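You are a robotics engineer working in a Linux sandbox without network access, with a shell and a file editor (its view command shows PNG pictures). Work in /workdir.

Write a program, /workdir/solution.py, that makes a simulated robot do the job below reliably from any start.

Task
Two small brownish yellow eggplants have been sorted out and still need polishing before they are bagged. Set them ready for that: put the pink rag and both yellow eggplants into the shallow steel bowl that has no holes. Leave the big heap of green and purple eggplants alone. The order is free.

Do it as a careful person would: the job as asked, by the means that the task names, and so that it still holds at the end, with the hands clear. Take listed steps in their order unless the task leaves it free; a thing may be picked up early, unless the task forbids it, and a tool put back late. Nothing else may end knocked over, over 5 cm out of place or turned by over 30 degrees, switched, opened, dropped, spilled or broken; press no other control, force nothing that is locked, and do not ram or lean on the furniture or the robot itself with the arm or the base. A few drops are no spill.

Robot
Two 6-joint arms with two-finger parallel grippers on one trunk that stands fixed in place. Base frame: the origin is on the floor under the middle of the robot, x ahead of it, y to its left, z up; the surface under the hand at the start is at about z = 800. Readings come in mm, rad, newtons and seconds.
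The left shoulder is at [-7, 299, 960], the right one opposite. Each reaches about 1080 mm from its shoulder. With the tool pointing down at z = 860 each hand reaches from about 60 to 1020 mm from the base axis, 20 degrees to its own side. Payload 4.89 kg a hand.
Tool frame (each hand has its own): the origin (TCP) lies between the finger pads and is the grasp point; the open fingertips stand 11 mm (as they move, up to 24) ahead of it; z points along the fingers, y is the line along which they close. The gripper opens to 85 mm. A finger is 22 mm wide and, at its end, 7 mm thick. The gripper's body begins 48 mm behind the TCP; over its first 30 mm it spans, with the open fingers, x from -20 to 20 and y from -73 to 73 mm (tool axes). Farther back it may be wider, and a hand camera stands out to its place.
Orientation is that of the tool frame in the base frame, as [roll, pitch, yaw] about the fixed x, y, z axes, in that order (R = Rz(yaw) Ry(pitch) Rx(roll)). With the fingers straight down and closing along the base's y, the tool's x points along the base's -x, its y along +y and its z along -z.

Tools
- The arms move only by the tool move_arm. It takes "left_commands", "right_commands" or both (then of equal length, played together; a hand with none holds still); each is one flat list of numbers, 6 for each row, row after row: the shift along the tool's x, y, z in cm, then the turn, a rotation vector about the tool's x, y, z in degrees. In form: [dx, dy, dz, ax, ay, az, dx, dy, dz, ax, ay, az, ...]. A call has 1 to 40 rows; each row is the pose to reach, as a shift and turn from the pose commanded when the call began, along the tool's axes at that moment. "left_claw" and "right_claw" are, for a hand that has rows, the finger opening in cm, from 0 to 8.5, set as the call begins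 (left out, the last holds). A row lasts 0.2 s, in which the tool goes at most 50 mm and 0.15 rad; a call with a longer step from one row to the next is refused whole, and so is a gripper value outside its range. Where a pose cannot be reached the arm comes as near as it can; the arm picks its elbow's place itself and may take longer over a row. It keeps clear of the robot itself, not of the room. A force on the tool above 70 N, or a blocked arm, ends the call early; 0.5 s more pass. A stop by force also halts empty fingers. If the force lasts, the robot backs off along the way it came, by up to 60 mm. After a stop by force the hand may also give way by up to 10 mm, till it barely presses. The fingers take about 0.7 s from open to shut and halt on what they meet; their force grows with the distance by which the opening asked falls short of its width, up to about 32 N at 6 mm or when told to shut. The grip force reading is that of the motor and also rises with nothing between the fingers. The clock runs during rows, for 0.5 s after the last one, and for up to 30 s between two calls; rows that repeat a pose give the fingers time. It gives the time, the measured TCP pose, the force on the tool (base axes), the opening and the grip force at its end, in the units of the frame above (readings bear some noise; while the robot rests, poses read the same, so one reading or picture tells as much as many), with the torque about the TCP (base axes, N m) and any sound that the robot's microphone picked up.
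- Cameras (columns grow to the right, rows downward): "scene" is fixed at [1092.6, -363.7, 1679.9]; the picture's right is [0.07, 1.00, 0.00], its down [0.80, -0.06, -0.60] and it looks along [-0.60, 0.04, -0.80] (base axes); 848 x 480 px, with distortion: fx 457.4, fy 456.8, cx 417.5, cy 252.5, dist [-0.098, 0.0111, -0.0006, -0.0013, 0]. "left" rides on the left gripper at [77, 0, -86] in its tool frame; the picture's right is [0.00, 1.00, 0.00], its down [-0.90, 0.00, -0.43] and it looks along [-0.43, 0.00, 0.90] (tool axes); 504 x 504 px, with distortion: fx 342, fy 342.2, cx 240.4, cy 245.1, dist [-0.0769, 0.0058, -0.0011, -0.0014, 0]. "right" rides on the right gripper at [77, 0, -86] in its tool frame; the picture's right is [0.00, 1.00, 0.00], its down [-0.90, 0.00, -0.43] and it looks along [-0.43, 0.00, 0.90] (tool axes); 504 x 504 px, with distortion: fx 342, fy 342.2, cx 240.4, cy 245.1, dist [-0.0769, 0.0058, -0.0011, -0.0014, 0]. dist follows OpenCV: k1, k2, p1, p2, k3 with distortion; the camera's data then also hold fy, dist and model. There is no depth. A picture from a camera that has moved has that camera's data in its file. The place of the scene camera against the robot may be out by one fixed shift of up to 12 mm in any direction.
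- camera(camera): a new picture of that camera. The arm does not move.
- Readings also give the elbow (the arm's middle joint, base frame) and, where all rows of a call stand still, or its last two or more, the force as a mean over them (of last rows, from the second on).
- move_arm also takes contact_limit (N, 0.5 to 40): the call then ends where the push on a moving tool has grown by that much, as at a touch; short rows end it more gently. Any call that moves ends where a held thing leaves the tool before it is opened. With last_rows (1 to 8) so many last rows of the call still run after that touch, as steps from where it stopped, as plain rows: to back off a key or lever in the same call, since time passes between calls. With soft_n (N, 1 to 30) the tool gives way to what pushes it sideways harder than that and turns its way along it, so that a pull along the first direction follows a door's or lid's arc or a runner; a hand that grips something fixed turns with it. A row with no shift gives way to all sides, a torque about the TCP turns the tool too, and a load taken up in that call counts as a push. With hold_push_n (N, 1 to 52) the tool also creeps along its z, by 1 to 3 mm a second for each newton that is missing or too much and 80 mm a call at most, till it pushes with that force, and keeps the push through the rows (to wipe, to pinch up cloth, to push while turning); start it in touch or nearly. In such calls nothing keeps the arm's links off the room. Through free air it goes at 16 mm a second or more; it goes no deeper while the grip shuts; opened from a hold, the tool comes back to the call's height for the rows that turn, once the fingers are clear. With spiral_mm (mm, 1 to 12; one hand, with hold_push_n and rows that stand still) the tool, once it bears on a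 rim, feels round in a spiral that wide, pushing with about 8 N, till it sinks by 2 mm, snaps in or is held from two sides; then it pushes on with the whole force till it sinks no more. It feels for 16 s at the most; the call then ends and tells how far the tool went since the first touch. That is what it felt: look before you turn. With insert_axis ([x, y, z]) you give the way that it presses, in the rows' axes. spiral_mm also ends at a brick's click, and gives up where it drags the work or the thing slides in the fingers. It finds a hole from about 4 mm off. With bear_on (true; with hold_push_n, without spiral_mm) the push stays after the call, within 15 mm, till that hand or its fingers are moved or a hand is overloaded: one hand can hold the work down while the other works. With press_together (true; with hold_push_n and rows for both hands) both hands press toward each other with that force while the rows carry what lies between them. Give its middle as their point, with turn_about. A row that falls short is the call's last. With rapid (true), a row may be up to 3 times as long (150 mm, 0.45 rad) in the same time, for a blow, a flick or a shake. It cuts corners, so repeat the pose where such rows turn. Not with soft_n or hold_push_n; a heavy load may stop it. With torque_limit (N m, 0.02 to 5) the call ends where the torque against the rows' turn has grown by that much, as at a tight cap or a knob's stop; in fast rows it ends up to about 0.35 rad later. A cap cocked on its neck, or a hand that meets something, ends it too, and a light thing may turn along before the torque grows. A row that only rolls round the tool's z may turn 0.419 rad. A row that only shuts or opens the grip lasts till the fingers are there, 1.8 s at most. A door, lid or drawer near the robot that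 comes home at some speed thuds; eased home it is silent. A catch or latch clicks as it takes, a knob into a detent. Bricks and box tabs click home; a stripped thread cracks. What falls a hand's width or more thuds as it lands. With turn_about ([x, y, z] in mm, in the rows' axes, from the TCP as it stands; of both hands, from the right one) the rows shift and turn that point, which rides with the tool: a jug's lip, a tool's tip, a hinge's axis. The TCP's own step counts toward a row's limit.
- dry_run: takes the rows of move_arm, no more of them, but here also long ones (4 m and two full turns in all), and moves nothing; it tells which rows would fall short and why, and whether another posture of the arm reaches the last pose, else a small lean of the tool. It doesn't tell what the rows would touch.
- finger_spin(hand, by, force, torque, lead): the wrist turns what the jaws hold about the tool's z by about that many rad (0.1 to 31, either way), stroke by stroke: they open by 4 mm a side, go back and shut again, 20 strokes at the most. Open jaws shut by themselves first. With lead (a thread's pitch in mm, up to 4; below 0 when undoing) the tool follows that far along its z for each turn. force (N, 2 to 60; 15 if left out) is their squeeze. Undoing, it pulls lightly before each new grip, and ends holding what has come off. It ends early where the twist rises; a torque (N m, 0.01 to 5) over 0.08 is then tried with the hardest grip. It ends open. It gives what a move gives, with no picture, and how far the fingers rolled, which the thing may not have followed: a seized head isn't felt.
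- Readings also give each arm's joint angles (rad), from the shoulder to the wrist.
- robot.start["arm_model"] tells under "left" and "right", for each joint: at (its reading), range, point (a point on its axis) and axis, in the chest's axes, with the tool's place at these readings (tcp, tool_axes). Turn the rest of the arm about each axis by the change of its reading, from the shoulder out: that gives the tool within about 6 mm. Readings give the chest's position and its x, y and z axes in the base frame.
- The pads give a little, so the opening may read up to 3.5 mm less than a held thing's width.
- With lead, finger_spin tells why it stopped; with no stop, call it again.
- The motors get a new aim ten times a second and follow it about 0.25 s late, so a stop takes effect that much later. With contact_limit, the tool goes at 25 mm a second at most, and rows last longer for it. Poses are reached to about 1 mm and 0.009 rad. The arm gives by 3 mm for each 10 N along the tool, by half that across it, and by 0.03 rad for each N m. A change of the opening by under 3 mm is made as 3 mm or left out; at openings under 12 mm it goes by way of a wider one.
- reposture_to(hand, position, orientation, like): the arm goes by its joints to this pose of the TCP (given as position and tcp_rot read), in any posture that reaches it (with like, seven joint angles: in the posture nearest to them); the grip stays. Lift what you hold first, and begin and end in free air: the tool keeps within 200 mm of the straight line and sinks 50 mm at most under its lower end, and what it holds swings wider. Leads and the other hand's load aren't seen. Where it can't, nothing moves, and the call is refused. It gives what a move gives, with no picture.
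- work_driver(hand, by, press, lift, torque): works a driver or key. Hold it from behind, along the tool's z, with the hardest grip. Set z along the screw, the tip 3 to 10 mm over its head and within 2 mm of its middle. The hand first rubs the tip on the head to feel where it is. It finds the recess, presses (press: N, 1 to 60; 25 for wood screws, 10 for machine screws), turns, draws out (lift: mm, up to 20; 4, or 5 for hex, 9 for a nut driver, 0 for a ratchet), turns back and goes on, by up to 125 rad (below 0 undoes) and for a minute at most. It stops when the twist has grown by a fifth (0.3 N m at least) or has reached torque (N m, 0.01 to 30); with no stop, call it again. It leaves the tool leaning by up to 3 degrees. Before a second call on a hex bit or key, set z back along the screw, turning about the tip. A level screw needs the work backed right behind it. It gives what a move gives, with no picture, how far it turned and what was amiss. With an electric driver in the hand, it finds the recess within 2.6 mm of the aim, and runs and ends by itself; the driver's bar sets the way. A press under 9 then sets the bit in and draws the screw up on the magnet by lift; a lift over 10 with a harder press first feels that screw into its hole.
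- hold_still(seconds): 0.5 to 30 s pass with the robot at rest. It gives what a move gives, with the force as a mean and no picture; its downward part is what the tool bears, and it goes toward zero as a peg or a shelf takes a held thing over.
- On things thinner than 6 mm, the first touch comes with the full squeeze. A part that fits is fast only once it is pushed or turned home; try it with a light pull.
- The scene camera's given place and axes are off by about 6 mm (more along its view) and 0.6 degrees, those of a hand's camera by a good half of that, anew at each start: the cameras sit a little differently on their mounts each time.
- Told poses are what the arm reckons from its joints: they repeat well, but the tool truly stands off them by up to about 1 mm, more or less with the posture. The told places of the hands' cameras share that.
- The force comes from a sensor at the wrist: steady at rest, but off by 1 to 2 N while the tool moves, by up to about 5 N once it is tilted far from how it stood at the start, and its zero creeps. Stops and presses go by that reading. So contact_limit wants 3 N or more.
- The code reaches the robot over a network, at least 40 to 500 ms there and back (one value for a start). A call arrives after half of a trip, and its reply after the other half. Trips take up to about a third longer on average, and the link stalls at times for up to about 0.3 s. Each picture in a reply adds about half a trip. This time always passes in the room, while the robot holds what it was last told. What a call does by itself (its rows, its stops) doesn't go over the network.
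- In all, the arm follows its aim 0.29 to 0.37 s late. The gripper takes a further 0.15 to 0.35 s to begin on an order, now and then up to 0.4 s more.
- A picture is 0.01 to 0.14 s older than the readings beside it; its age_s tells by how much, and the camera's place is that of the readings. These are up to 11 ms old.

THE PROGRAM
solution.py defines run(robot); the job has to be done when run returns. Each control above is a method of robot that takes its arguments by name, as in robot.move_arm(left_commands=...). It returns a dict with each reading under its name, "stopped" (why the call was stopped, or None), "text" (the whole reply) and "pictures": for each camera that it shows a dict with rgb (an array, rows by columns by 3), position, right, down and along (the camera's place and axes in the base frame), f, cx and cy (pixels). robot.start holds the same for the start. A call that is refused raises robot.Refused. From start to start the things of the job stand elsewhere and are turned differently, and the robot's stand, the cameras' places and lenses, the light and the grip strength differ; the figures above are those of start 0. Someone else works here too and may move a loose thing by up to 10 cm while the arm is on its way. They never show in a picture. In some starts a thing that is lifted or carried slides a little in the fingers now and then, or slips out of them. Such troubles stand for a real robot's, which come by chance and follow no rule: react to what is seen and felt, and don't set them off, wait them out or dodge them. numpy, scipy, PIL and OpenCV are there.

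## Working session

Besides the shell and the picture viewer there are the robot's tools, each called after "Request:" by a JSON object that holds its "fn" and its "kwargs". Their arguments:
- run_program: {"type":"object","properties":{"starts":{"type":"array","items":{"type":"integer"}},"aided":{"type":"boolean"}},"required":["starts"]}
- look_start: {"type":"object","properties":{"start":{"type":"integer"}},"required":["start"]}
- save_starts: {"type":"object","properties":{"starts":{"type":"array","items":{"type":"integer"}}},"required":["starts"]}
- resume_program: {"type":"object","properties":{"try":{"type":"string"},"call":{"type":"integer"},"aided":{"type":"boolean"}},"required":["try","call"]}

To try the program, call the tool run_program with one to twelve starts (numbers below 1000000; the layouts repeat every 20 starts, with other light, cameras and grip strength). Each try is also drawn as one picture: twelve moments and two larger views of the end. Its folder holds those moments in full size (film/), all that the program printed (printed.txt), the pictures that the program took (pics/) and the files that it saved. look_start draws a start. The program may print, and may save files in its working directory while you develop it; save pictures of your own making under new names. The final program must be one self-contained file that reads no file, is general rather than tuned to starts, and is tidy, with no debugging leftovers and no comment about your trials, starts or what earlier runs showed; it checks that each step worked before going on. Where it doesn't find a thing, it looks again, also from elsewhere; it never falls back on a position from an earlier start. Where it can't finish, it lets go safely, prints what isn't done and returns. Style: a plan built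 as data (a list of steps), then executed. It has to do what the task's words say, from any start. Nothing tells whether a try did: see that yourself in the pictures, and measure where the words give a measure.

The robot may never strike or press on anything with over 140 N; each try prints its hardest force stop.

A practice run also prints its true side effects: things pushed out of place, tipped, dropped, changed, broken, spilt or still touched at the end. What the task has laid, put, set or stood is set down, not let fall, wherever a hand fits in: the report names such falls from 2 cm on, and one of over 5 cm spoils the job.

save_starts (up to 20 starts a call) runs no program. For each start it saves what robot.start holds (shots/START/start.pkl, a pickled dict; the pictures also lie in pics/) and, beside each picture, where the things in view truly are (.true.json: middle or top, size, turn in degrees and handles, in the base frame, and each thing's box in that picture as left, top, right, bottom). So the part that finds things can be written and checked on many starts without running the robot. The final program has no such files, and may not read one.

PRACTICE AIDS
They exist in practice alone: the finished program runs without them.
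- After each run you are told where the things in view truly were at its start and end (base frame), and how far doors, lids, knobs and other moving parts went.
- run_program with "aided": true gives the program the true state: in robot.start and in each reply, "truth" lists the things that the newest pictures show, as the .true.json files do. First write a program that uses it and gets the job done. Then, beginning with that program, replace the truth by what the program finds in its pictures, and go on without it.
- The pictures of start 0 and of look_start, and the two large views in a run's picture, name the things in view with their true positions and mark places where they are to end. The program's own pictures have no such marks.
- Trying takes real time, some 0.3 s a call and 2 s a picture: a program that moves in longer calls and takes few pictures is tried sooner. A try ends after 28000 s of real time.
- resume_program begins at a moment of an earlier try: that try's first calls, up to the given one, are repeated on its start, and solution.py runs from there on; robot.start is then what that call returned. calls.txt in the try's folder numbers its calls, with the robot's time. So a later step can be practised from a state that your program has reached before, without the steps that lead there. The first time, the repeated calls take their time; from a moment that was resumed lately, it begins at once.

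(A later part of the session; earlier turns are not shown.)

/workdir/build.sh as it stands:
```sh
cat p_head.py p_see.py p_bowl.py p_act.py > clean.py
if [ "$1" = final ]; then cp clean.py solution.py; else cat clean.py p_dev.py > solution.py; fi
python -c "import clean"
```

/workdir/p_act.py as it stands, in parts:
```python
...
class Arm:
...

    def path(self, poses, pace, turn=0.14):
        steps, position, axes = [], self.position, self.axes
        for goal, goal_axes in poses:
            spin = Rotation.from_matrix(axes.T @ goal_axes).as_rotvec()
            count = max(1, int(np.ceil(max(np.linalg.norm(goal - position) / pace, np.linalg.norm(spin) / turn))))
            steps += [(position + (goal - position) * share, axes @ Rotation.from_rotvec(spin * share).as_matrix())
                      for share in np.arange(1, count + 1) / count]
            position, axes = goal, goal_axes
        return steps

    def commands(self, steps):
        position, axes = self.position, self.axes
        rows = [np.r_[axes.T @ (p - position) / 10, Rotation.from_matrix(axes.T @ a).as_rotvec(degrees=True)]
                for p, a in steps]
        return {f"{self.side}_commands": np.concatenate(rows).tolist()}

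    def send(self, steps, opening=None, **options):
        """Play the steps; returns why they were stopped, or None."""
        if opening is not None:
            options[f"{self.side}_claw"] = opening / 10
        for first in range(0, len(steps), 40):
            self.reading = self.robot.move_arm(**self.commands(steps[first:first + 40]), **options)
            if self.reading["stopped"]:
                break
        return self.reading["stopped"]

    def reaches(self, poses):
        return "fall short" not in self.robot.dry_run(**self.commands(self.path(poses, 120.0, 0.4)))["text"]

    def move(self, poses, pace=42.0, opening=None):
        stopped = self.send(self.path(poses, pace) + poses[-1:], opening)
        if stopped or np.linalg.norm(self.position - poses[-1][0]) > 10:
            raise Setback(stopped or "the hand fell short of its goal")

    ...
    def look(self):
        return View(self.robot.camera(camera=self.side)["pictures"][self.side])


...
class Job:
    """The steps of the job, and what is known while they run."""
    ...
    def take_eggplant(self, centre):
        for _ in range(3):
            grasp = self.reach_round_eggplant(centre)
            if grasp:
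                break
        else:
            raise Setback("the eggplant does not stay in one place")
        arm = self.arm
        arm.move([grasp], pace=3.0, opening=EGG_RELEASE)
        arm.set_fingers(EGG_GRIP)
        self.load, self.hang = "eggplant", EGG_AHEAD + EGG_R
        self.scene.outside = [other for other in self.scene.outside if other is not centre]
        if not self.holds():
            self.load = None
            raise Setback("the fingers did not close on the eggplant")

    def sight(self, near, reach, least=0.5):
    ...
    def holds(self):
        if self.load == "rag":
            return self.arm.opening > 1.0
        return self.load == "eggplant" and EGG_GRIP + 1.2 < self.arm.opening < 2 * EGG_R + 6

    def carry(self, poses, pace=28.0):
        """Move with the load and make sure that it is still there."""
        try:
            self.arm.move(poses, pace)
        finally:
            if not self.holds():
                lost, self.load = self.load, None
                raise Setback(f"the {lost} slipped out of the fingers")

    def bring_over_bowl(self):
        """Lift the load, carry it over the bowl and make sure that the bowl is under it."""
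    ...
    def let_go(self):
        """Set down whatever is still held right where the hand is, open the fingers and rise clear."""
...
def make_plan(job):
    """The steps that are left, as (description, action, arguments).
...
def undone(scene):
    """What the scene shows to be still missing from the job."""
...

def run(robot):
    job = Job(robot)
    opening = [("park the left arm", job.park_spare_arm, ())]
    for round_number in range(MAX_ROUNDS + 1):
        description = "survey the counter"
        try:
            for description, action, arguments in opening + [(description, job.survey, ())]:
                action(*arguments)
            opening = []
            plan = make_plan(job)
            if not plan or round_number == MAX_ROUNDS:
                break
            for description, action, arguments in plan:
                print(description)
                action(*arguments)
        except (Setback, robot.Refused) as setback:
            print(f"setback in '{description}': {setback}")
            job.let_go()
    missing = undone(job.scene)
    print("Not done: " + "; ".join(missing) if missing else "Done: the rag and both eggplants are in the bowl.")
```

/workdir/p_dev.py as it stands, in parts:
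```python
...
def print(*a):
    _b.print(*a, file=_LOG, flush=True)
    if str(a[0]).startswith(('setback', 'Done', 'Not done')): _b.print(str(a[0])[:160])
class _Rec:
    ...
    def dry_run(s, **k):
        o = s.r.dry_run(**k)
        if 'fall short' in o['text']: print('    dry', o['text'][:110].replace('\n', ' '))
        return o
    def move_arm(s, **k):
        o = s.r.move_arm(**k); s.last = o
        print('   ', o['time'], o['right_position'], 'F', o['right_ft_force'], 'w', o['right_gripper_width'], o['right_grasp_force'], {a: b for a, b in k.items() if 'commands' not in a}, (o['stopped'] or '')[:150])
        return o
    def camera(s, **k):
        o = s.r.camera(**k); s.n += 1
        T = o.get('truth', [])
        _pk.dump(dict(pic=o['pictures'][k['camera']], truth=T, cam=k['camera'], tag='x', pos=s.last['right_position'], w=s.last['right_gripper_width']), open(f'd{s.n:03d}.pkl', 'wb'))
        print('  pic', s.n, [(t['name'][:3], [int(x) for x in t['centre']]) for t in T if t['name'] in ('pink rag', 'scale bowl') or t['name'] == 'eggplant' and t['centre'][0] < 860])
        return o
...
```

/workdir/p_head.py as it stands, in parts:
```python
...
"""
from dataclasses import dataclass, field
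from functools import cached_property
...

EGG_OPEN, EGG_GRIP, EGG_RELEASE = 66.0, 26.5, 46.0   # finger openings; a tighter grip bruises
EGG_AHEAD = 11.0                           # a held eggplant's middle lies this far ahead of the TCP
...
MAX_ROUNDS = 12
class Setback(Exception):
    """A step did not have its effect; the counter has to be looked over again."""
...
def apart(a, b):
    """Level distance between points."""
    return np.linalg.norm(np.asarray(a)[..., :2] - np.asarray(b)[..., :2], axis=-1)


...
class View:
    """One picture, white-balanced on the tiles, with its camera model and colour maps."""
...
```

Request:
{"fn": "run_program", "kwargs": {"starts": [21,25,26,28,29,30], "aided": true}}

```text
start 21: the program ran to its end; ended at 148 s after 105 calls; force stops 0; side effects: none; picture: runs/006_start21/film.png
truly, at the start (base frame, mm): pink rag middle [865.0, -429.0, 809.0], its own corners [[798.0, -394.0, 801.0], [803.0, -487.0, 801.0], [948.0, -454.0, 801.0], [936.0, -361.0, 801.0]], 46% lying open; scale bowl middle [324.0, -256.0, 822.0], turned 115.0 degrees; eggplant middle [432.0, 22.0, 859.0], turned -90.0 degrees; eggplant middle [374.0, -527.0, 827.0], turned -142.0 degrees; sponge middle [430.0, 20.0, 816.0]; clear bag middle [810.0, 100.0, 860.0], its own corners [[705.0, 192.0, 854.0], [668.0, 94.0, 858.0], [919.0, 11.0, 864.0], [948.0, 117.0, 861.0]], 95% lying open
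truly, at the end (base frame, mm): pink rag middle [321.0, -236.0, 816.0], its own corners [[267.0, -225.0, 814.0], [264.0, -267.0, 805.0], [384.0, -250.0, 805.0], [378.0, -191.0, 827.0]], 28% lying open; scale bowl middle [324.0, -256.0, 822.0], turned 115.0 degrees; eggplant middle [343.0, -282.0, 831.0], turned -91.0 degrees; eggplant middle [300.0, -252.0, 833.0], turned -143.0 degrees; sponge middle [430.0, 20.0, 816.0]
Done: the rag and both eggplants are in the bowl.

start 25: the program ran to its end; ended at 141 s after 105 calls; force stops 0; side effects: none; picture: runs/006_start25/film.png
truly, at the start (base frame, mm): pink rag middle [865.0, -479.0, 809.0], its own corners [[798.0, -443.0, 801.0], [803.0, -537.0, 801.0], [948.0, -504.0, 801.0], [936.0, -411.0, 801.0]], 46% lying open; scale bowl middle [504.0, -245.0, 822.0], turned -103.0 degrees; eggplant middle [432.0, -28.0, 859.0], turned -90.0 degrees; eggplant middle [532.0, -404.0, 827.0], turned -148.0 degrees; sponge middle [430.0, -30.0, 816.0]; clear bag middle [810.0, 50.0, 860.0], its own corners [[705.0, 142.0, 854.0], [668.0, 44.0, 858.0], [919.0, -39.0, 864.0], [948.0, 67.0, 861.0]], 95% lying open; dotted cloth middle [531.0, -852.0, 837.0], its own corners [[396.0, -722.0, 801.0], [411.0, -967.0, 801.0], [658.0, -987.0, 801.0], [658.0, -710.0, 801.0]], 55% lying open; clear bag middle [808.0, 89.0, 854.0], its own corners [[663.0, 110.0, 856.0], [692.0, 2.0, 857.0], [951.0, 68.0, 854.0], [922.0, 173.0, 838.0]], 99% lying open; cardboard box middle [816.0, 53.0, 868.0], turned -90.0 degrees; welded bag block middle [825.0, 35.0, 842.0], turned -88.0 degrees; clear bag middle [851.0, 1.0, 858.0], its own corners [[720.0, 64.0, 856.0], [714.0, -47.0, 856.0], [977.0, -55.0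, 876.0], [984.0, 41.0, 858.0]], 97% lying open; welded bag block middle [821.0, 33.0, 818.0], turned -90.0 degrees; clear bag middle [870.0, 53.0, 857.0], its own corners [[740.0, -13.0, 861.0], [825.0, -82.0, 862.0], [993.0, 116.0, 868.0], [913.0, 172.0, 859.0]], 96% lying open; clear bag middle [878.0, 63.0, 872.0], its own corners [[757.0, 116.0, 862.0], [751.0, 8.0, 860.0], [995.0, 23.0, 871.0], [991.0, 123.0, 867.0]], 87% lying open; clear bag middle [889.0, 42.0, 864.0], its own corners [[749.0, 39.0, 865.0], [792.0, -60.0, 865.0], [999.0, 51.0, 893.0], [981.0, 143.0, 860.0]], 89% lying open; weathered board middle [748.0, -577.0, 808.0], turned -95.0 degrees
truly, at the end (base frame, mm): pink rag middle [508.0, -241.0, 813.0], its own corners [[460.0, -196.0, 805.0], [465.0, -267.0, 806.0], [563.0, -304.0, 826.0], [549.0, -185.0, 813.0]], 35% lying open; scale bowl middle [504.0, -245.0, 822.0], turned -103.0 degrees; eggplant middle [538.0, -201.0, 820.0], turned -45.0 degrees; eggplant middle [505.0, -276.0, 816.0], turned -143.0 degrees; sponge middle [430.0, -30.0, 816.0]; eggplant middle [884.0, -331.0, 818.0], turned -106.0 degrees; clear bag middle [851.0, 1.0, 858.0], its own corners [[720.0, 64.0, 856.0], [714.0, -47.0, 856.0], [977.0, -55.0, 876.0], [984.0, 41.0, 858.0]], 97% lying open; clear bag middle [810.0, 50.0, 860.0], its own corners [[705.0, 142.0, 854.0], [668.0, 44.0, 858.0], [919.0, -39.0, 864.0], [948.0, 67.0, 861.0]], 95% lying open
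Done: the rag and both eggplants are in the bowl.

start 26: the program ran to its end; ended at 142 s after 105 calls; force stops 0; side effects: none; picture: runs/006_start26/film.png
truly, at the start (base frame, mm): pink rag middle [865.0, -429.0, 809.0], its own corners [[798.0, -394.0, 801.0], [803.0, -487.0, 801.0], [948.0, -454.0, 801.0], [936.0, -361.0, 801.0]], 46% lying open; scale bowl middle [446.0, -237.0, 822.0], turned -23.0 degrees; eggplant middle [432.0, 22.0, 859.0], turned -90.0 degrees; eggplant middle [418.0, -400.0, 827.0], turned 52.0 degrees; sponge middle [430.0, 20.0, 816.0]; dotted cloth middle [531.0, -803.0, 837.0], its own corners [[396.0, -672.0, 801.0], [410.0, -917.0, 801.0], [658.0, -937.0, 801.0], [658.0, -660.0, 801.0]], 55% lying open; weathered board middle [748.0, -527.0, 808.0], turned -95.0 degrees; clear bag middle [810.0, 100.0, 860.0], its own corners [[705.0, 192.0, 854.0], [668.0, 94.0, 858.0], [919.0, 11.0, 864.0], [948.0, 117.0, 861.0]], 95% lying open; clear bag middle [851.0, 51.0, 858.0], its own corners [[720.0, 114.0, 856.0], [714.0, 3.0, 856.0], [977.0, -5.0, 876.0], [984.0, 91.0, 858.0]], 97% lying open; welded bag block middle [825.0, 84.0, 842.0], turned -89.0 degrees; knotted bag middle [761.0, -784.0, 896.0], turned -84.0 degrees; cardboard box middle [816.0, 103.0, 868.0], turned -90.0 degrees; knotted bag middle [751.0, -773.0, 838.0], turned -99.0 degrees; clear bag middle [808.0, 139.0, 854.0], its own corners [[663.0, 160.0, 856.0], [692.0, 51.0, 857.0], [951.0, 118.0, 854.0], [922.0, 222.0, 838.0]], 99% lying open; welded bag block middle [821.0, 82.0, 818.0], turned -90.0 degrees; clear bag middle [870.0, 102.0, 857.0], its own corners [[740.0, 37.0, 861.0], [825.0, -32.0, 862.0], [993.0, 166.0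, 868.0], [913.0, 222.0, 859.0]], 96% lying open
truly, at the end (base frame, mm): pink rag middle [445.0, -223.0, 816.0], its own corners [[400.0, -217.0, 805.0], [433.0, -243.0, 805.0], [442.0, -278.0, 806.0], [469.0, -172.0, 827.0]], 31% lying open; scale bowl middle [446.0, -237.0, 822.0], turned -23.0 degrees; eggplant middle [404.0, -276.0, 822.0], turned -62.0 degrees; eggplant middle [387.0, -223.0, 825.0], turned 47.0 degrees; sponge middle [430.0, 20.0, 816.0]
Done: the rag and both eggplants are in the bowl.

start 28: the program ran to its end; ended at 151 s after 105 calls; force stops 0; side effects: none; picture: runs/006_start28/film.png
truly, at the start (base frame, mm): pink rag middle [915.0, -529.0, 809.0], its own corners [[848.0, -494.0, 801.0], [853.0, -587.0, 801.0], [998.0, -554.0, 801.0], [986.0, -461.0, 801.0]], 46% lying open; scale bowl middle [419.0, -267.0, 822.0], turned 1.0 degrees; eggplant middle [482.0, -78.0, 859.0], turned -90.0 degrees; eggplant middle [438.0, -484.0, 827.0], turned -147.0 degrees; sponge middle [480.0, -80.0, 816.0]; weathered board middle [798.0, -627.0, 808.0], turned -95.0 degrees
truly, at the end (base frame, mm): pink rag middle [419.0, -264.0, 814.0], its own corners [[378.0, -256.0, 805.0], [362.0, -301.0, 805.0], [481.0, -319.0, 819.0], [485.0, -223.0, 819.0]], 35% lying open; scale bowl middle [419.0, -267.0, 822.0], turned 1.0 degrees; eggplant middle [464.0, -258.0, 834.0], turned -61.0 degrees; eggplant middle [402.0, -268.0, 832.0], turned -152.0 degrees; sponge middle [480.0, -80.0, 816.0]
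Done: the rag and both eggplants are in the bowl.

start 29: the program ran to its end; ended at 138 s after 105 calls; force stops 0; side effects: none; picture: runs/006_start29/film.png
truly, at the start (base frame, mm): pink rag middle [915.0, -479.0, 809.0], its own corners [[848.0, -444.0, 801.0], [853.0, -537.0, 801.0], [998.0, -504.0, 801.0], [986.0, -411.0, 801.0]], 46% lying open; scale bowl middle [493.0, -256.0, 822.0], turned -78.0 degrees; eggplant middle [482.0, -28.0, 859.0], turned -90.0 degrees; eggplant middle [474.0, -472.0, 827.0], turned 62.0 degrees; sponge middle [480.0, -30.0, 816.0]; clear bag middle [860.0, 50.0, 860.0], its own corners [[755.0, 142.0, 854.0], [718.0, 44.0, 858.0], [969.0, -39.0, 864.0], [998.0, 67.0, 861.0]], 95% lying open; clear bag middle [858.0, 89.0, 854.0], its own corners [[713.0, 110.0, 856.0], [742.0, 1.0, 857.0], [1001.0, 68.0, 854.0], [972.0, 172.0, 838.0]], 99% lying open; cardboard box middle [866.0, 53.0, 868.0], turned -90.0 degrees; welded bag block middle [875.0, 34.0, 842.0], turned -89.0 degrees; clear bag middle [901.0, 1.0, 858.0], its own corners [[770.0, 64.0, 856.0], [764.0, -47.0, 856.0], [1026.0, -55.0, 876.0], [1034.0, 41.0, 858.0]], 97% lying open; welded bag block middle [871.0, 32.0, 818.0], turned -90.0 degrees; clear bag middle [920.0, 52.0, 857.0], its own corners [[790.0, -13.0, 861.0], [875.0, -82.0, 862.0], [1043.0, 116.0, 868.0], [963.0, 172.0, 859.0]], 96% lying open; clear bag middle [928.0, 63.0, 872.0], its own corners [[807.0, 116.0, 862.0], [801.0, 7.0, 860.0], [1045.0, 23.0, 871.0], [1041.0, 123.0, 867.0]], 87% lying open; clear bag middle [939.0, 42.0, 864.0], its own corners [[799.0, 39.0, 865.0], [842.0, -60.0, 865.0], [1049.0, 51.0, 893.0], [1031.0, 143.0, 860.0]], 89% lying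 open
truly, at the end (base frame, mm): pink rag middle [496.0, -241.0, 815.0], its own corners [[463.0, -201.0, 805.0], [442.0, -265.0, 806.0], [529.0, -258.0, 805.0], [544.0, -204.0, 812.0]], 27% lying open; scale bowl middle [493.0, -256.0, 822.0], turned -78.0 degrees; eggplant middle [505.0, -247.0, 834.0], turned -89.0 degrees; eggplant middle [456.0, -272.0, 831.0], turned 53.0 degrees; sponge middle [480.0, -30.0, 816.0]
Done: the rag and both eggplants are in the bowl.

start 30: the program ran to its end; ended at 160 s after 105 calls; force stops 0; side effects: none; picture: runs/006_start30/film.png
truly, at the start (base frame, mm): pink rag middle [865.0, -429.0, 809.0], its own corners [[798.0, -394.0, 801.0], [803.0, -487.0, 801.0], [948.0, -454.0, 801.0], [936.0, -361.0, 801.0]], 46% lying open; scale bowl middle [397.0, -171.0, 822.0], turned -162.0 degrees; eggplant middle [432.0, 22.0, 859.0], turned -90.0 degrees; eggplant middle [485.0, -415.0, 827.0], turned -18.0 degrees; sponge middle [430.0, 20.0, 816.0]; dotted cloth middle [531.0, -803.0, 837.0], its own corners [[396.0, -672.0, 801.0], [410.0, -917.0, 801.0], [658.0, -937.0, 801.0], [658.0, -660.0, 801.0]], 55% lying open; clear bag middle [810.0, 100.0, 860.0], its own corners [[705.0, 192.0, 854.0], [668.0, 94.0, 858.0], [919.0, 11.0, 864.0], [948.0, 117.0, 861.0]], 95% lying open; weathered board middle [748.0, -527.0, 808.0], turned -95.0 degrees; clear bag middle [808.0, 139.0, 854.0], its own corners [[663.0, 160.0, 856.0], [692.0, 51.0, 857.0], [951.0, 118.0, 854.0], [922.0, 222.0, 838.0]], 99% lying open; cardboard box middle [816.0, 103.0, 868.0], turned -90.0 degrees; knotted bag middle [761.0, -784.0, 896.0], turned -84.0 degrees; welded bag block middle [825.0, 84.0, 842.0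], turned -89.0 degrees
truly, at the end (base frame, mm): pink rag middle [398.0, -207.0, 816.0], its own corners [[376.0, -161.0, 805.0], [350.0, -237.0, 820.0], [413.0, -254.0, 827.0], [430.0, -156.0, 805.0]], 29% lying open; scale bowl middle [397.0, -171.0, 822.0], turned -162.0 degrees; eggplant middle [416.0, -192.0, 835.0], turned -95.0 degrees; eggplant middle [366.0, -135.0, 818.0], turned -3.0 degrees; sponge middle [430.0, 20.0, 816.0]
Done: the rag and both eggplants are in the bowl.
```

View /workdir/runs/006_start30/film.png

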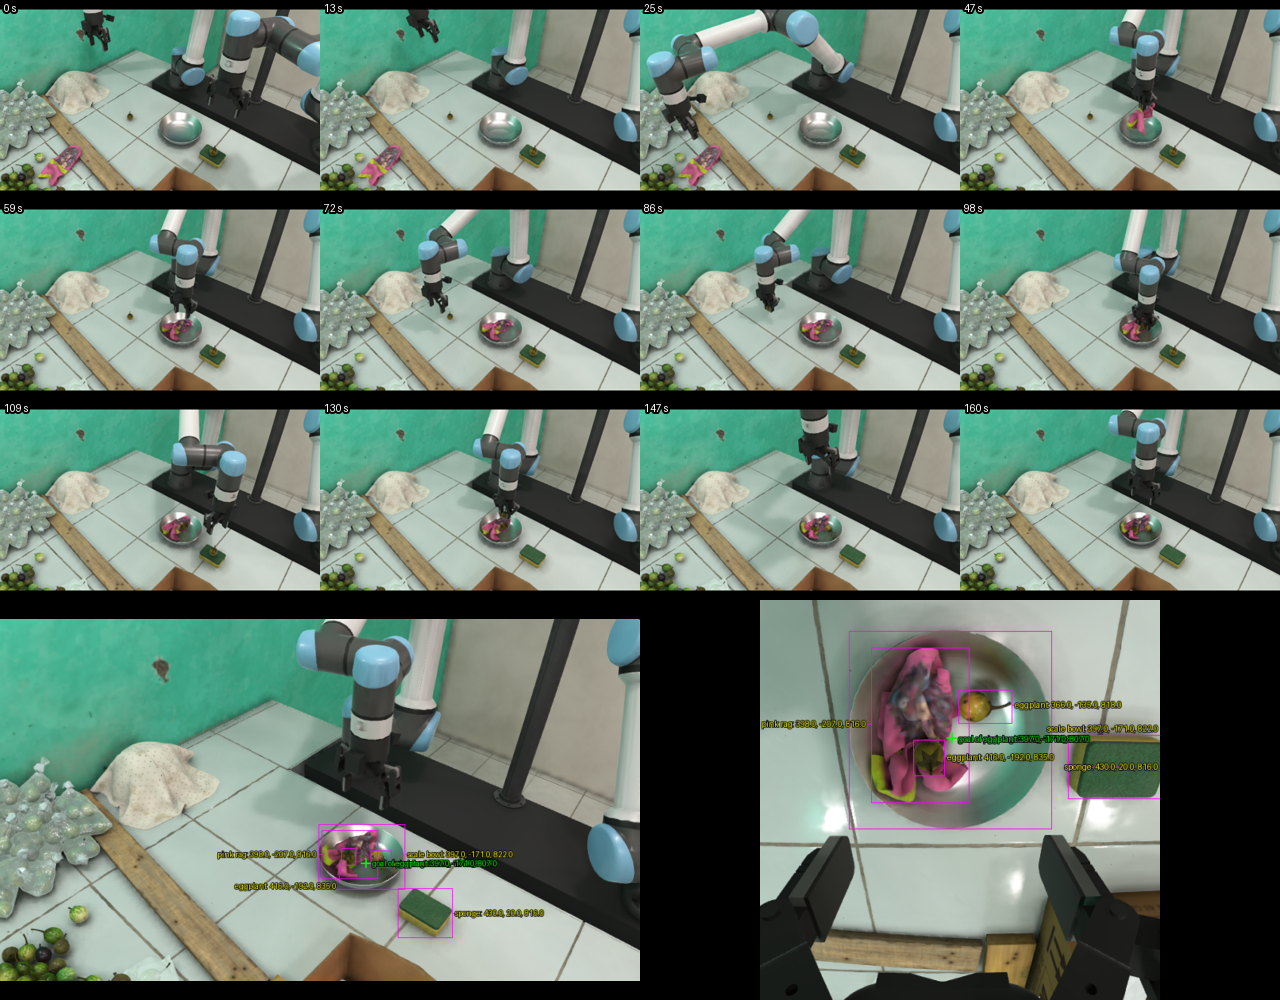

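```bash
cd /workdir && cut -c1-200 runs/006_start30/log.txt | grep -v "^    dry" | head -150; ls runs/006_start30 | head -40
```

```text
    3.4 [497.5, -561.8, 1157.4] F [0.4, -0.1, -0.1] w 85.3 0.0 {} 
    6.9 [470.0, -149.4, 1200.2] F [-0.2, -0.5, -0.7] w 85.3 0.1 {'right_claw': 8.5} 
  pic 1 [('pin', [865, -429, 809]), ('sca', [397, -171, 822]), ('egg', [432, 22, 859]), ('egg', [485, -415, 827])]
  * bowl [392.0, -172.0, 843.0] 0.88
    11.3 [469.5, -520.3, 1198.0] F [0.1, 0.0, 0.0] w 85.3 0.1 {'right_claw': 8.5} 
  pic 2 [('pin', [865, -429, 809]), ('sca', [397, -171, 822]), ('egg', [432, 22, 859]), ('egg', [485, -415, 827])]
  * bowl [394.0, -196.0, 843.0] 0.49
    15.1 [720.3, -450.4, 1150.2] F [0.3, -0.9, -0.3] w 85.3 0.0 {'right_claw': 8.5} 
  pic 3 [('pin', [865, -429, 809]), ('sca', [397, -171, 822]), ('egg', [432, 22, 859]), ('egg', [485, -415, 827])]
  * bowl [1104.0, -368.0, 843.0] 0.38
    20.0 [403.2, -171.7, 1014.4] F [0.4, -0.2, 0.0] w 85.3 0.0 {'right_claw': 8.5} 
  pic 4 [('pin', [865, -429, 809]), ('sca', [397, -171, 822]), ('egg', [432, 22, 859]), ('egg', [485, -415, 827])]
  * bowl [394.0, -172.0, 843.0] 0.84
  * inspect_bowl {'bowl': [394.0, -172.0, 843.0], 'rag': None, 'rin': False, 'ins': [], 'out': [], 'heap': 265}
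  * survey {'bowl': [394.0, -172.0, 843.0], 'rag': [857.1, -428.8, 812.0], 'rin': False, 'ins': [], 'out': [[426.1, 11.9, 870.0], [480.5, -423.6, 804.0]], 'heap': 265}
take the rag
    24.6 [855.8, -430.7, 999.6] F [0.2, -0.3, -0.2] w 59.8 0.1 {'right_claw': 6.0} 
  pic 5 [('pin', [865, -429, 809]), ('sca', [397, -171, 822]), ('egg', [432, 22, 859]), ('egg', [485, -415, 827])]
    27.2 [859.8, -428.8, 922.1] F [-0.4, 0.0, 0.4] w 59.8 0.0 {} 
  pic 6 [('pin', [865, -429, 809]), ('sca', [397, -171, 822]), ('egg', [432, 22, 859]), ('egg', [485, -415, 827])]
    29.2 [859.1, -428.6, 863.7] F [0.0, 0.4, -0.1] w 59.8 0.0 {} 
    33.0 [859.8, -428.8, 822.0] F [0.0, -0.4, 1.4] w 60.5 0.2 {'contact_limit': 4} stopped in row 15 (right hand): the force on the tool changed by as much as was asked; the commanded pose now lies on
    37.1 [859.3, -428.6, 826.7] F [0.5, -1.1, 5.8] w 2.0 44.5 {'hold_push_n': 5, 'right_claw': 0.0} 
    38.9 [859.1, -428.8, 836.1] F [-0.2, -0.1, -0.4] w 2.0 44.8 {'right_claw': 0.0} 
bring it over the bowl
    41.8 [859.5, -429.2, 964.3] F [0.1, 0.2, -0.3] w 2.0 44.9 {} 
    47.1 [393.8, -173.0, 965.4] F [0.6, -0.5, -0.8] w 2.0 45.0 {} 
  pic 7 [('pin', [394, -173, 912]), ('sca', [397, -171, 822]), ('egg', [432, 22, 859]), ('egg', [485, -415, 827])]
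  * bowl [394.0, -172.0, 843.0] 0.71
  * bring_over_bowl {'bowl': [394.0, -172.0, 843.0], 'rag': [857.1, -428.8, 812.0], 'rin': False, 'ins': [], 'out': [[426.1, 11.9, 870.0], [480.5, -423.6, 804.0]], 'heap': 265}
lay it in the bowl
    50.6 [393.7, -172.6, 867.8] F [-0.2, 0.0, 0.3] w 2.0 45.4 {} 
    54.1 [394.5, -172.1, 831.7] F [-0.2, 0.1, 3.0] w 2.0 45.0 {'contact_limit': 4} stopped in row 14 (right hand): the force on the tool changed by as much as was asked; the commanded pose now lies on
    56.9 [394.3, -172.1, 831.2] F [0.0, -0.4, 0.5] w 50.7 0.1 {'right_claw': 5.0} 
    59.0 [393.5, -172.8, 930.2] F [0.1, -0.3, -0.4] w 50.7 0.0 {} 
    61.0 [404.2, -172.1, 1015.3] F [-0.2, 0.0, -0.5] w 85.3 0.1 {'right_claw': 8.5} 
  pic 8 [('pin', [396, -195, 818]), ('sca', [397, -171, 822]), ('egg', [432, 22, 859]), ('egg', [485, -415, 827])]
  * bowl [394.0, -172.0, 843.0] 0.88
  * inspect_bowl {'bowl': [394.0, -172.0, 843.0], 'rag': [857.1, -428.8, 812.0], 'rin': np.True_, 'ins': [], 'out': [[426.1, 11.9, 870.0], [480.5, -423.6, 804.0]], 'heap': 265}
take a yellow eggplant
    64.6 [515.5, -423.7, 979.9] F [0.0, -0.1, -0.5] w 66.3 0.0 {'right_claw': 6.6} 
  pic 9 [('pin', [396, -195, 818]), ('sca', [397, -171, 822]), ('egg', [432, 22, 859]), ('egg', [485, -415, 827])]
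    68.3 [478.8, -427.3, 919.1] F [-0.4, 0.1, 0.1] w 66.3 0.0 {'right_claw': 6.6} 
  pic 10 [('pin', [396, -195, 818]), ('sca', [397, -171, 822]), ('egg', [432, 22, 859]), ('egg', [485, -415, 827])]
  * locate ([483.6, -415.7, 816.0], [486.7, -415.4, 806.5], 0.99, [0.0, 0.0, 0.0])
    72.0 [553.9, -415.5, 930.3] F [0.1, -0.2, -0.1] w 66.3 0.0 {'right_claw': 6.6} 
  pic 11 [('pin', [396, -195, 818]), ('sca', [397, -171, 822]), ('egg', [432, 22, 859]), ('egg', [485, -415, 827])]
  * locate ([483.7, -415.7, 816.0], [481.2, -418.3, 804.0], 1.0, [0.0, 0.0, 0.0])
    74.7 [483.6, -415.1, 886.7] F [0.1, -0.5, 0.1] w 66.3 0.0 {} 
  pic 12 [('pin', [396, -195, 818]), ('sca', [397, -171, 822]), ('egg', [432, 22, 859]), ('egg', [485, -415, 827])]
  * locate ([483.9, -415.8, 816.0], [484.9, -417.8, 808.0], 1.0, [0.0, 0.0, 0.0])
    76.7 [484.2, -415.7, 859.2] F [-0.2, -0.2, 0.2] w 66.3 0.1 {} 
    79.7 [483.7, -416.7, 827.0] F [0.0, -0.1, -0.1] w 66.3 0.2 {'contact_limit': 4} 
  pic 13 [('pin', [396, -195, 818]), ('sca', [397, -171, 822]), ('egg', [432, 22, 859]), ('egg', [485, -415, 827])]
  * locate ([484.0, -415.8, 816.0], [485.6, -417.8, 810.5], 0.93, [1.8, 2.2, 1.4])
    81.5 [483.9, -415.2, 827.2] F [-0.3, -0.3, -0.2] w 46.2 0.0 {'right_claw': 4.6} 
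    84.0 [483.9, -415.2, 827.4] F [-0.3, -0.4, 0.7] w 29.2 8.6 {'right_claw': 2.65} 
bring it over the bowl
    86.0 [484.0, -415.2, 883.5] F [0.0, -0.4, -0.6] w 29.2 8.5 {} 
    89.4 [370.0, -171.4, 882.9] F [-0.2, -0.2, -0.2] w 29.2 8.3 {} 
  pic 14 [('pin', [396, -195, 818]), ('sca', [397, -171, 822]), ('egg', [432, 22, 859]), ('egg', [371, -171, 883])]
  * bowl [394.0, -172.0, 843.0] 0.52
  * bring_over_bowl {'bowl': [394.0, -172.0, 843.0], 'rag': [857.1, -428.8, 812.0], 'rin': np.True_, 'ins': [], 'out': [[426.1, 11.9, 870.0]], 'heap': 265}
set it in the bowl
    91.8 [368.3, -172.3, 868.2] F [-0.1, 0.1, -0.1] w 29.2 8.3 {} 
    95.2 [368.3, -172.7, 832.6] F [0.1, 0.1, 1.3] w 29.2 7.9 {'contact_limit': 4} stopped in row 13 (right hand): the force on the tool changed by as much as was asked; the commanded pose now lies on 
    97.8 [368.2, -172.8, 832.7] F [0.1, 0.2, 0.1] w 45.9 0.1 {'right_claw': 4.6} 
    99.9 [368.5, -172.0, 929.7] F [-0.4, -0.5, -0.4] w 46.2 0.1 {} 
    102.2 [403.8, -172.9, 1014.8] F [-0.3, -0.3, -0.1] w 85.3 0.1 {'right_claw': 8.5} 
  pic 15 [('pin', [397, -198, 818]), ('sca', [397, -171, 822]), ('egg', [432, 22, 859]), ('egg', [367, -163, 832])]
  * bowl [394.0, -172.0, 843.0] 0.87
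  * inspect_bowl {'bowl': [394.0, -172.0, 843.0], 'rag': [857.1, -428.8, 812.0], 'rin': np.True_, 'ins': [[363.3, -169.5, 822.0]], 'out': [[426.1, 11.9, 870.0]], 'heap': 265}
take a yellow eggplant
    105.2 [461.7, 12.0, 1045.0] F [-0.5, 0.0, -0.4] w 66.3 0.0 {'right_claw': 6.6} 
  pic 16 [('pin', [397, -198, 818]), ('sca', [397, -171, 822]), ('egg', [432, 22, 859]), ('egg', [367, -163, 832])]
    108.9 [422.7, 10.2, 976.8] F [0.3, -0.1, 0.2] w 66.3 0.0 {'right_claw': 6.6} 
  pic 17 [('pin', [397, -198, 818]), ('sca', [397, -171, 822]), ('egg', [432, 22, 859]), ('egg', [367, -163, 832])]
  * locate ([432.5, 22.1, 850.0], [433.2, 16.2, 854.5], 0.99, [1.8, 2.2, 1.4])
    112.7 [502.7, 22.3, 964.5] F [-0.4, -0.3, 0.4] w 66.3 0.0 {'right_claw': 6.6} 
  pic 18 [('pin', [397, -198, 818]), ('sca', [397, -171, 822]), ('egg', [432, 22, 859]), ('egg', [367, -163, 832])]
  * locate ([432.6, 22.2, 849.3], [429.4, 19.7, 853.5], 1.0, [1.8, 2.2, 1.4])
    115.2 [431.8, 21.8, 920.7] F [-0.1, 0.2, 0.1] w 66.3 0.1 {} 
  pic 19 [('pin', [397, -198, 818]), ('sca', [397, -171, 822]), ('egg', [432, 22, 859]), ('egg', [367, -163, 832])]
  * locate ([432.7, 22.4, 848.8], [428.0, 20.1, 852.5], 0.98, [1.8, 2.2, 1.4])
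    117.1 [433.3, 22.8, 891.6] F [-0.4, -0.1, 0.1] w 66.3 0.1 {} 
    120.1 [432.6, 22.3, 860.4] F [-0.4, 0.3, 0.0] w 66.3 0.0 {'contact_limit': 4} 
  pic 20 [('pin', [397, -198, 818]), ('sca', [397, -171, 822]), ('egg', [432, 22, 859]), ('egg', [367, -163, 832])]
  * locate ([432.7, 22.5, 848.8], [429.6, 20.3, 849.5], 0.95, [2.0, 2.3, 1.5])
    122.5 [432.6, 22.3, 860.3] F [-0.3, 0.1, 0.2] w 46.2 0.1 {'right_claw': 4.6} 
    125.1 [432.6, 22.2, 860.5] F [-0.4, -0.6, 0.5] w 30.3 16.8 {'right_claw': 2.65} 
bring it over the bowl
    126.8 [433.2, 22.6, 904.8] F [-0.2, -0.2, -0.5] w 30.3 16.3 {} 
    129.9 [369.9, -172.3, 904.8] F [-0.2, 0.4, -0.3] w 30.3 16.9 {} 
  pic 21 [('pin', [397, -198, 818]), ('sca', [397, -171, 822]), ('egg', [369, -172, 903]), ('egg', [367, -163, 832])]
  * bowl [394.0, -172.0, 843.0] 0.61
  * bring_over_bowl {'bowl': [394.0, -172.0, 843.0], 'rag': [857.1, -428.8, 812.0], 'rin': np.True_, 'ins': [[363.3, -169.5, 822.0]], 'out': [], 'heap': 265}
set it in the bowl
    133.1 [413.6, -189.0, 868.4] F [-0.3, -0.5, 0.4] w 30.3 16.5 {} 
    136.4 [414.6, -188.3, 834.8] F [-0.1, 0.1, 0.9] w 30.3 16.4 {'contact_limit': 4} stopped in row 13 (right hand): the force on the tool changed by as much as was asked; the commanded pose now lies 
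    139.0 [414.5, -188.4, 834.9] F [-0.2, 0.1, -0.3] w 45.9 0.1 {'right_claw': 4.6} 
    141.1 [414.1, -188.3, 930.0] F [-0.7, -0.2, -0.6] w 45.9 0.0 {} 
    143.2 [403.6, -172.2, 1015.0] F [0.1, -0.3, -0.3] w 85.3 0.0 {'right_claw': 8.5} 
  pic 22 [('pin', [398, -207, 816]), ('sca', [397, -171, 822]), ('egg', [416, -192, 835]), ('egg', [366, -135, 818])]
  * bowl [394.0, -172.0, 843.0] 0.88
  * inspect_bowl {'bowl': [394.0, -172.0, 843.0], 'rag': [857.1, -428.8, 812.0], 'rin': np.True_, 'ins': [[412.8, -195.3, 822.0], [362.6, -148.5, 822.0]], 'out': [], 'heap': 265}
    146.2 [469.7, -149.4, 1199.3] F [-0.5, 0.2, -0.5] w 85.3 0.2 {'right_claw': 8.5} 
  pic 23 [('pin', [398, -207, 816]), ('sca', [397, -171, 822]), ('egg', [416, -192, 835]), ('egg', [366, -135, 818])]
  * bowl [392.0, -172.0, 843.0] 0.89
    150.7 [471.4, -520.4, 1200.5] F [-0.7, -0.1, -0.4] w 85.3 0.0 {'right_claw': 8.5} 
  pic 24 [('pin', [398, -207, 816]), ('sca', [397, -171, 822]), ('egg', [416, -192, 835]), ('egg', [366, -135, 818])]
  * bowl [392.0, -174.0, 843.0] 0.49
    154.5 [720.3, -449.1, 1150.0] F [-0.9, 0.1, -0.1] w 85.3 0.0 {'right_claw': 8.5} 
  pic 25 [('pin', [398, -207, 816]), ('sca', [397, -171, 822]), ('egg', [416, -192, 835]), ('egg', [366, -135, 818])]
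  * bowl [1104.0, -368.0, 843.0] 0.37
    159.3 [402.0, -172.1, 1014.8] F [-0.2, -0.4, -0.1] w 85.3 0.2 {'right_claw': 8.5} 
  pic 26 [('pin', [398, -207, 816]), ('sca', [397, -171, 822]), ('egg', [416, -192, 835]), ('egg', [366, -135, 818])]
  * bowl [394.0, -172.0, 843.0] 0.88
  * inspect_bowl {'bowl': [394.0, -172.0, 843.0], 'rag': None, 'rin': np.True_, 'ins': [[412.8, -194.4, 822.0], [362.2, -148.5, 822.0]], 'out': [], 'heap': 534}
  * survey {'bowl': [394.0, -172.0, 843.0], 'rag': None, 'rin': np.True_, 'ins': [[412.8, -194.4, 822.0], [362.2, -148.5, 822.0]], 'out': [], 'heap': 534}
Done: the rag and both eggplants are in the bowl.
calls.txt
d001.pkl
d002.pkl
d003.pkl
d004.pkl
d005.pkl
d006.pkl
d007.pkl
d008.pkl
d009.pkl
d010.pkl
d011.pkl
d012.pkl
d013.pkl
d014.pkl
d015.pkl
d016.pkl
d017.pkl
d018.pkl
d019.pkl
d020.pkl
d021.pkl
d022.pkl
d023.pkl
d024.pkl
d025.pkl
d026.pkl
film
film.png
log.txt
pics
printed.txt
solution.py
```

```bash
cd /workdir && for d in runs/00[3-6]_start*; do echo -n "$d: "; grep -h "right_claw': 2\.[0-9]*}" $d/log.txt 2>/dev/null | sed "s/.* w \([0-9.]*\) \([0-9.]*\) {'right_claw': \([0-9.]*\)}.*/\1\/\2N@\3/" | tr '\n' ' '; echo -n " rag: "; grep -h "hold_push" $d/log.txt 2>/dev/null | sed "s/.* w \([0-9.]*\) \([0-9.]*\) .*/\1\/\2N/" | tr '\n' ' '; echo -n " bowl: "; grep -B1 "bring_over_bowl" $d/log.txt 2>/dev/null | grep "\* bowl" | awk '{print $NF}' | tr '\n' ' '; echo; done; cat runs/006_start30/printed.txt | tail -5
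```

```text
runs/003_start16:  rag:  bowl: 
runs/003_start17:  rag:  bowl: 
runs/003_start18:  rag:  bowl: 
runs/003_start19:  rag:  bowl: 
runs/003_start2:  rag:  bowl: 
runs/003_start3:  rag:  bowl: 
runs/003_start4:  rag:  bowl: 
runs/003_start7:  rag:  bowl: 
runs/004_start17:  rag:  bowl: 
runs/004_start3:  rag:  bowl: 
runs/004_start7:  rag:  bowl: 
runs/005_start17: 29.2/7.1N@2.65 30.4/13.5N@2.65  rag: 2.8/5.1N  bowl: 0.64 0.53 0.59 
runs/005_start3: 30.0/9.9N@2.65 30.8/12.6N@2.65  rag: 2.7/8.4N  bowl: 0.52 0.4 0.42 
runs/005_start7: 30.0/12.2N@2.65 30.3/16.2N@2.65  rag: 2.7/12.0N  bowl: 0.51 0.36 0.36 
runs/006_start21: 30.1/9.3N@2.65 30.7/12.3N@2.65  rag: 4.3/4.9N  bowl: 0.55 0.38 0.39 
runs/006_start25: 30.1/9.2N@2.65 30.7/12.1N@2.65  rag: 4.3/2.9N  bowl: 0.61 0.53 0.6 
runs/006_start26: 30.4/6.1N@2.65 31.2/7.7N@2.65  rag: 4.8/2.9N  bowl: 0.56 0.53 0.6 
runs/006_start28: 29.6/9.8N@2.65 30.4/11.6N@2.65  rag: 2.4/40.2N  bowl: 0.47 0.39 0.42 
runs/006_start29: 30.1/12.4N@2.65 30.4/12.7N@2.65  rag: 2.9/9.2N  bowl: 0.65 0.47 0.54 
runs/006_start30: 29.2/8.6N@2.65 30.3/16.8N@2.65  rag: 2.0/44.5N  bowl: 0.71 0.52 0.61 
Done: the rag and both eggplants are in the bowl.
```

```bash
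cd /workdir && cp p_act.py p_act.v5 && python - <<'EOF'
import re
s = open('p_act.py').read()
def rep(a, b, cnt=1):
    global s
    assert s.count(a) == cnt, (a, s.count(a))
    s = s.replace(a, b)

rep('''    def path(self, poses, pace, turn=0.14):''', '''    def call(self, control, **arguments):
        try:
            return getattr(self.robot, control)(**arguments)
        except self.robot.Refused as refusal:
            raise Setback(f"{control} was refused: {refusal}") from refusal

    def path(self, poses, pace, turn=0.14):
        """Poses through the given ones, at most `pace` and `turn` apart."""''')
rep('''self.reading = self.robot.move_arm(**self.commands(steps[first:first + 40]), **options)''',
    '''self.reading = self.call("move_arm", **self.commands(steps[first:first + 40]), **options)''')
rep('''self.robot.dry_run(**self.commands(self.path(poses, 120.0, 0.4)))["text"]''',
    '''self.call("dry_run", **self.commands(self.path(poses, 120.0, 0.4)))["text"]''')
rep('''View(self.robot.camera(camera=self.side)["pictures"][self.side])''',
    '''View(self.call("camera", camera=self.side)["pictures"][self.side])''')
rep('''        try:
            self.arm.move(poses, pace)
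        finally:
            if not self.holds():
                lost, self.load = self.load, None
                raise Setback(f"the {lost} slipped out of the fingers")
''', '''        self.arm.move(poses, pace, check=self.check_load)
''')
rep('''    def carry(self, poses, pace=28.0):''', '''    def check_load(self):
        if not self.holds():
            raise Setback(f"the {self.load} is no longer between the fingers")

    def carry(self, poses, pace=28.0):''')
rep('''        self.arm.move(poses, pace, check=self.check_load)
''', '''        self.arm.move(poses, pace)
        self.check_load()
''')
rep('''        if not self.holds():
            self.load = None
            raise Setback("the fingers did not close on the eggplant")
''', '''        if not self.holds():
            raise Setback("the fingers did not close on the eggplant")
''')
i = s.index('def run(robot):')
s = s[:i] + '''def execute(job, plan):
    """Run the steps in turn and return whether all worked; a setback ends them with the hand free."""
    for description, action, arguments in plan:
        print(description)
        try:
            action(*arguments)
        except Setback as setback:
            print(f"  setback: {setback}")
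            with suppress(Setback):
                job.let_go()
            return False
    return True


def run(robot):
    job = Job(robot)
    execute(job, [("park the left arm", job.park_spare_arm, ())])
    for rounds_left in range(MAX_ROUNDS, -1, -1):
        if execute(job, [("survey the counter", job.survey, ())]):
            plan = make_plan(job)
            if not plan or not rounds_left:
                break
            execute(job, plan)
    missing = undone(job.scene)
    print("Not done: " + "; ".join(missing) if missing else "Done: the rag and both eggplants are in the bowl.")
'''
open('p_act.py', 'w').write(s)
s = open('p_head.py').read()
rep('from dataclasses import', 'from contextlib import suppress\nfrom dataclasses import')
rep('66.0, 26.5, 46.0', '66.0, 27.0, 46.0')
open('p_head.py', 'w').write(s)
s = open('p_dev.py').read()
rep("str(a[0]).startswith(", "str(a[0]).strip().startswith(")
open('p_dev.py', 'w').write(s)
EOF
sh build.sh
```

```text
(no output)
```

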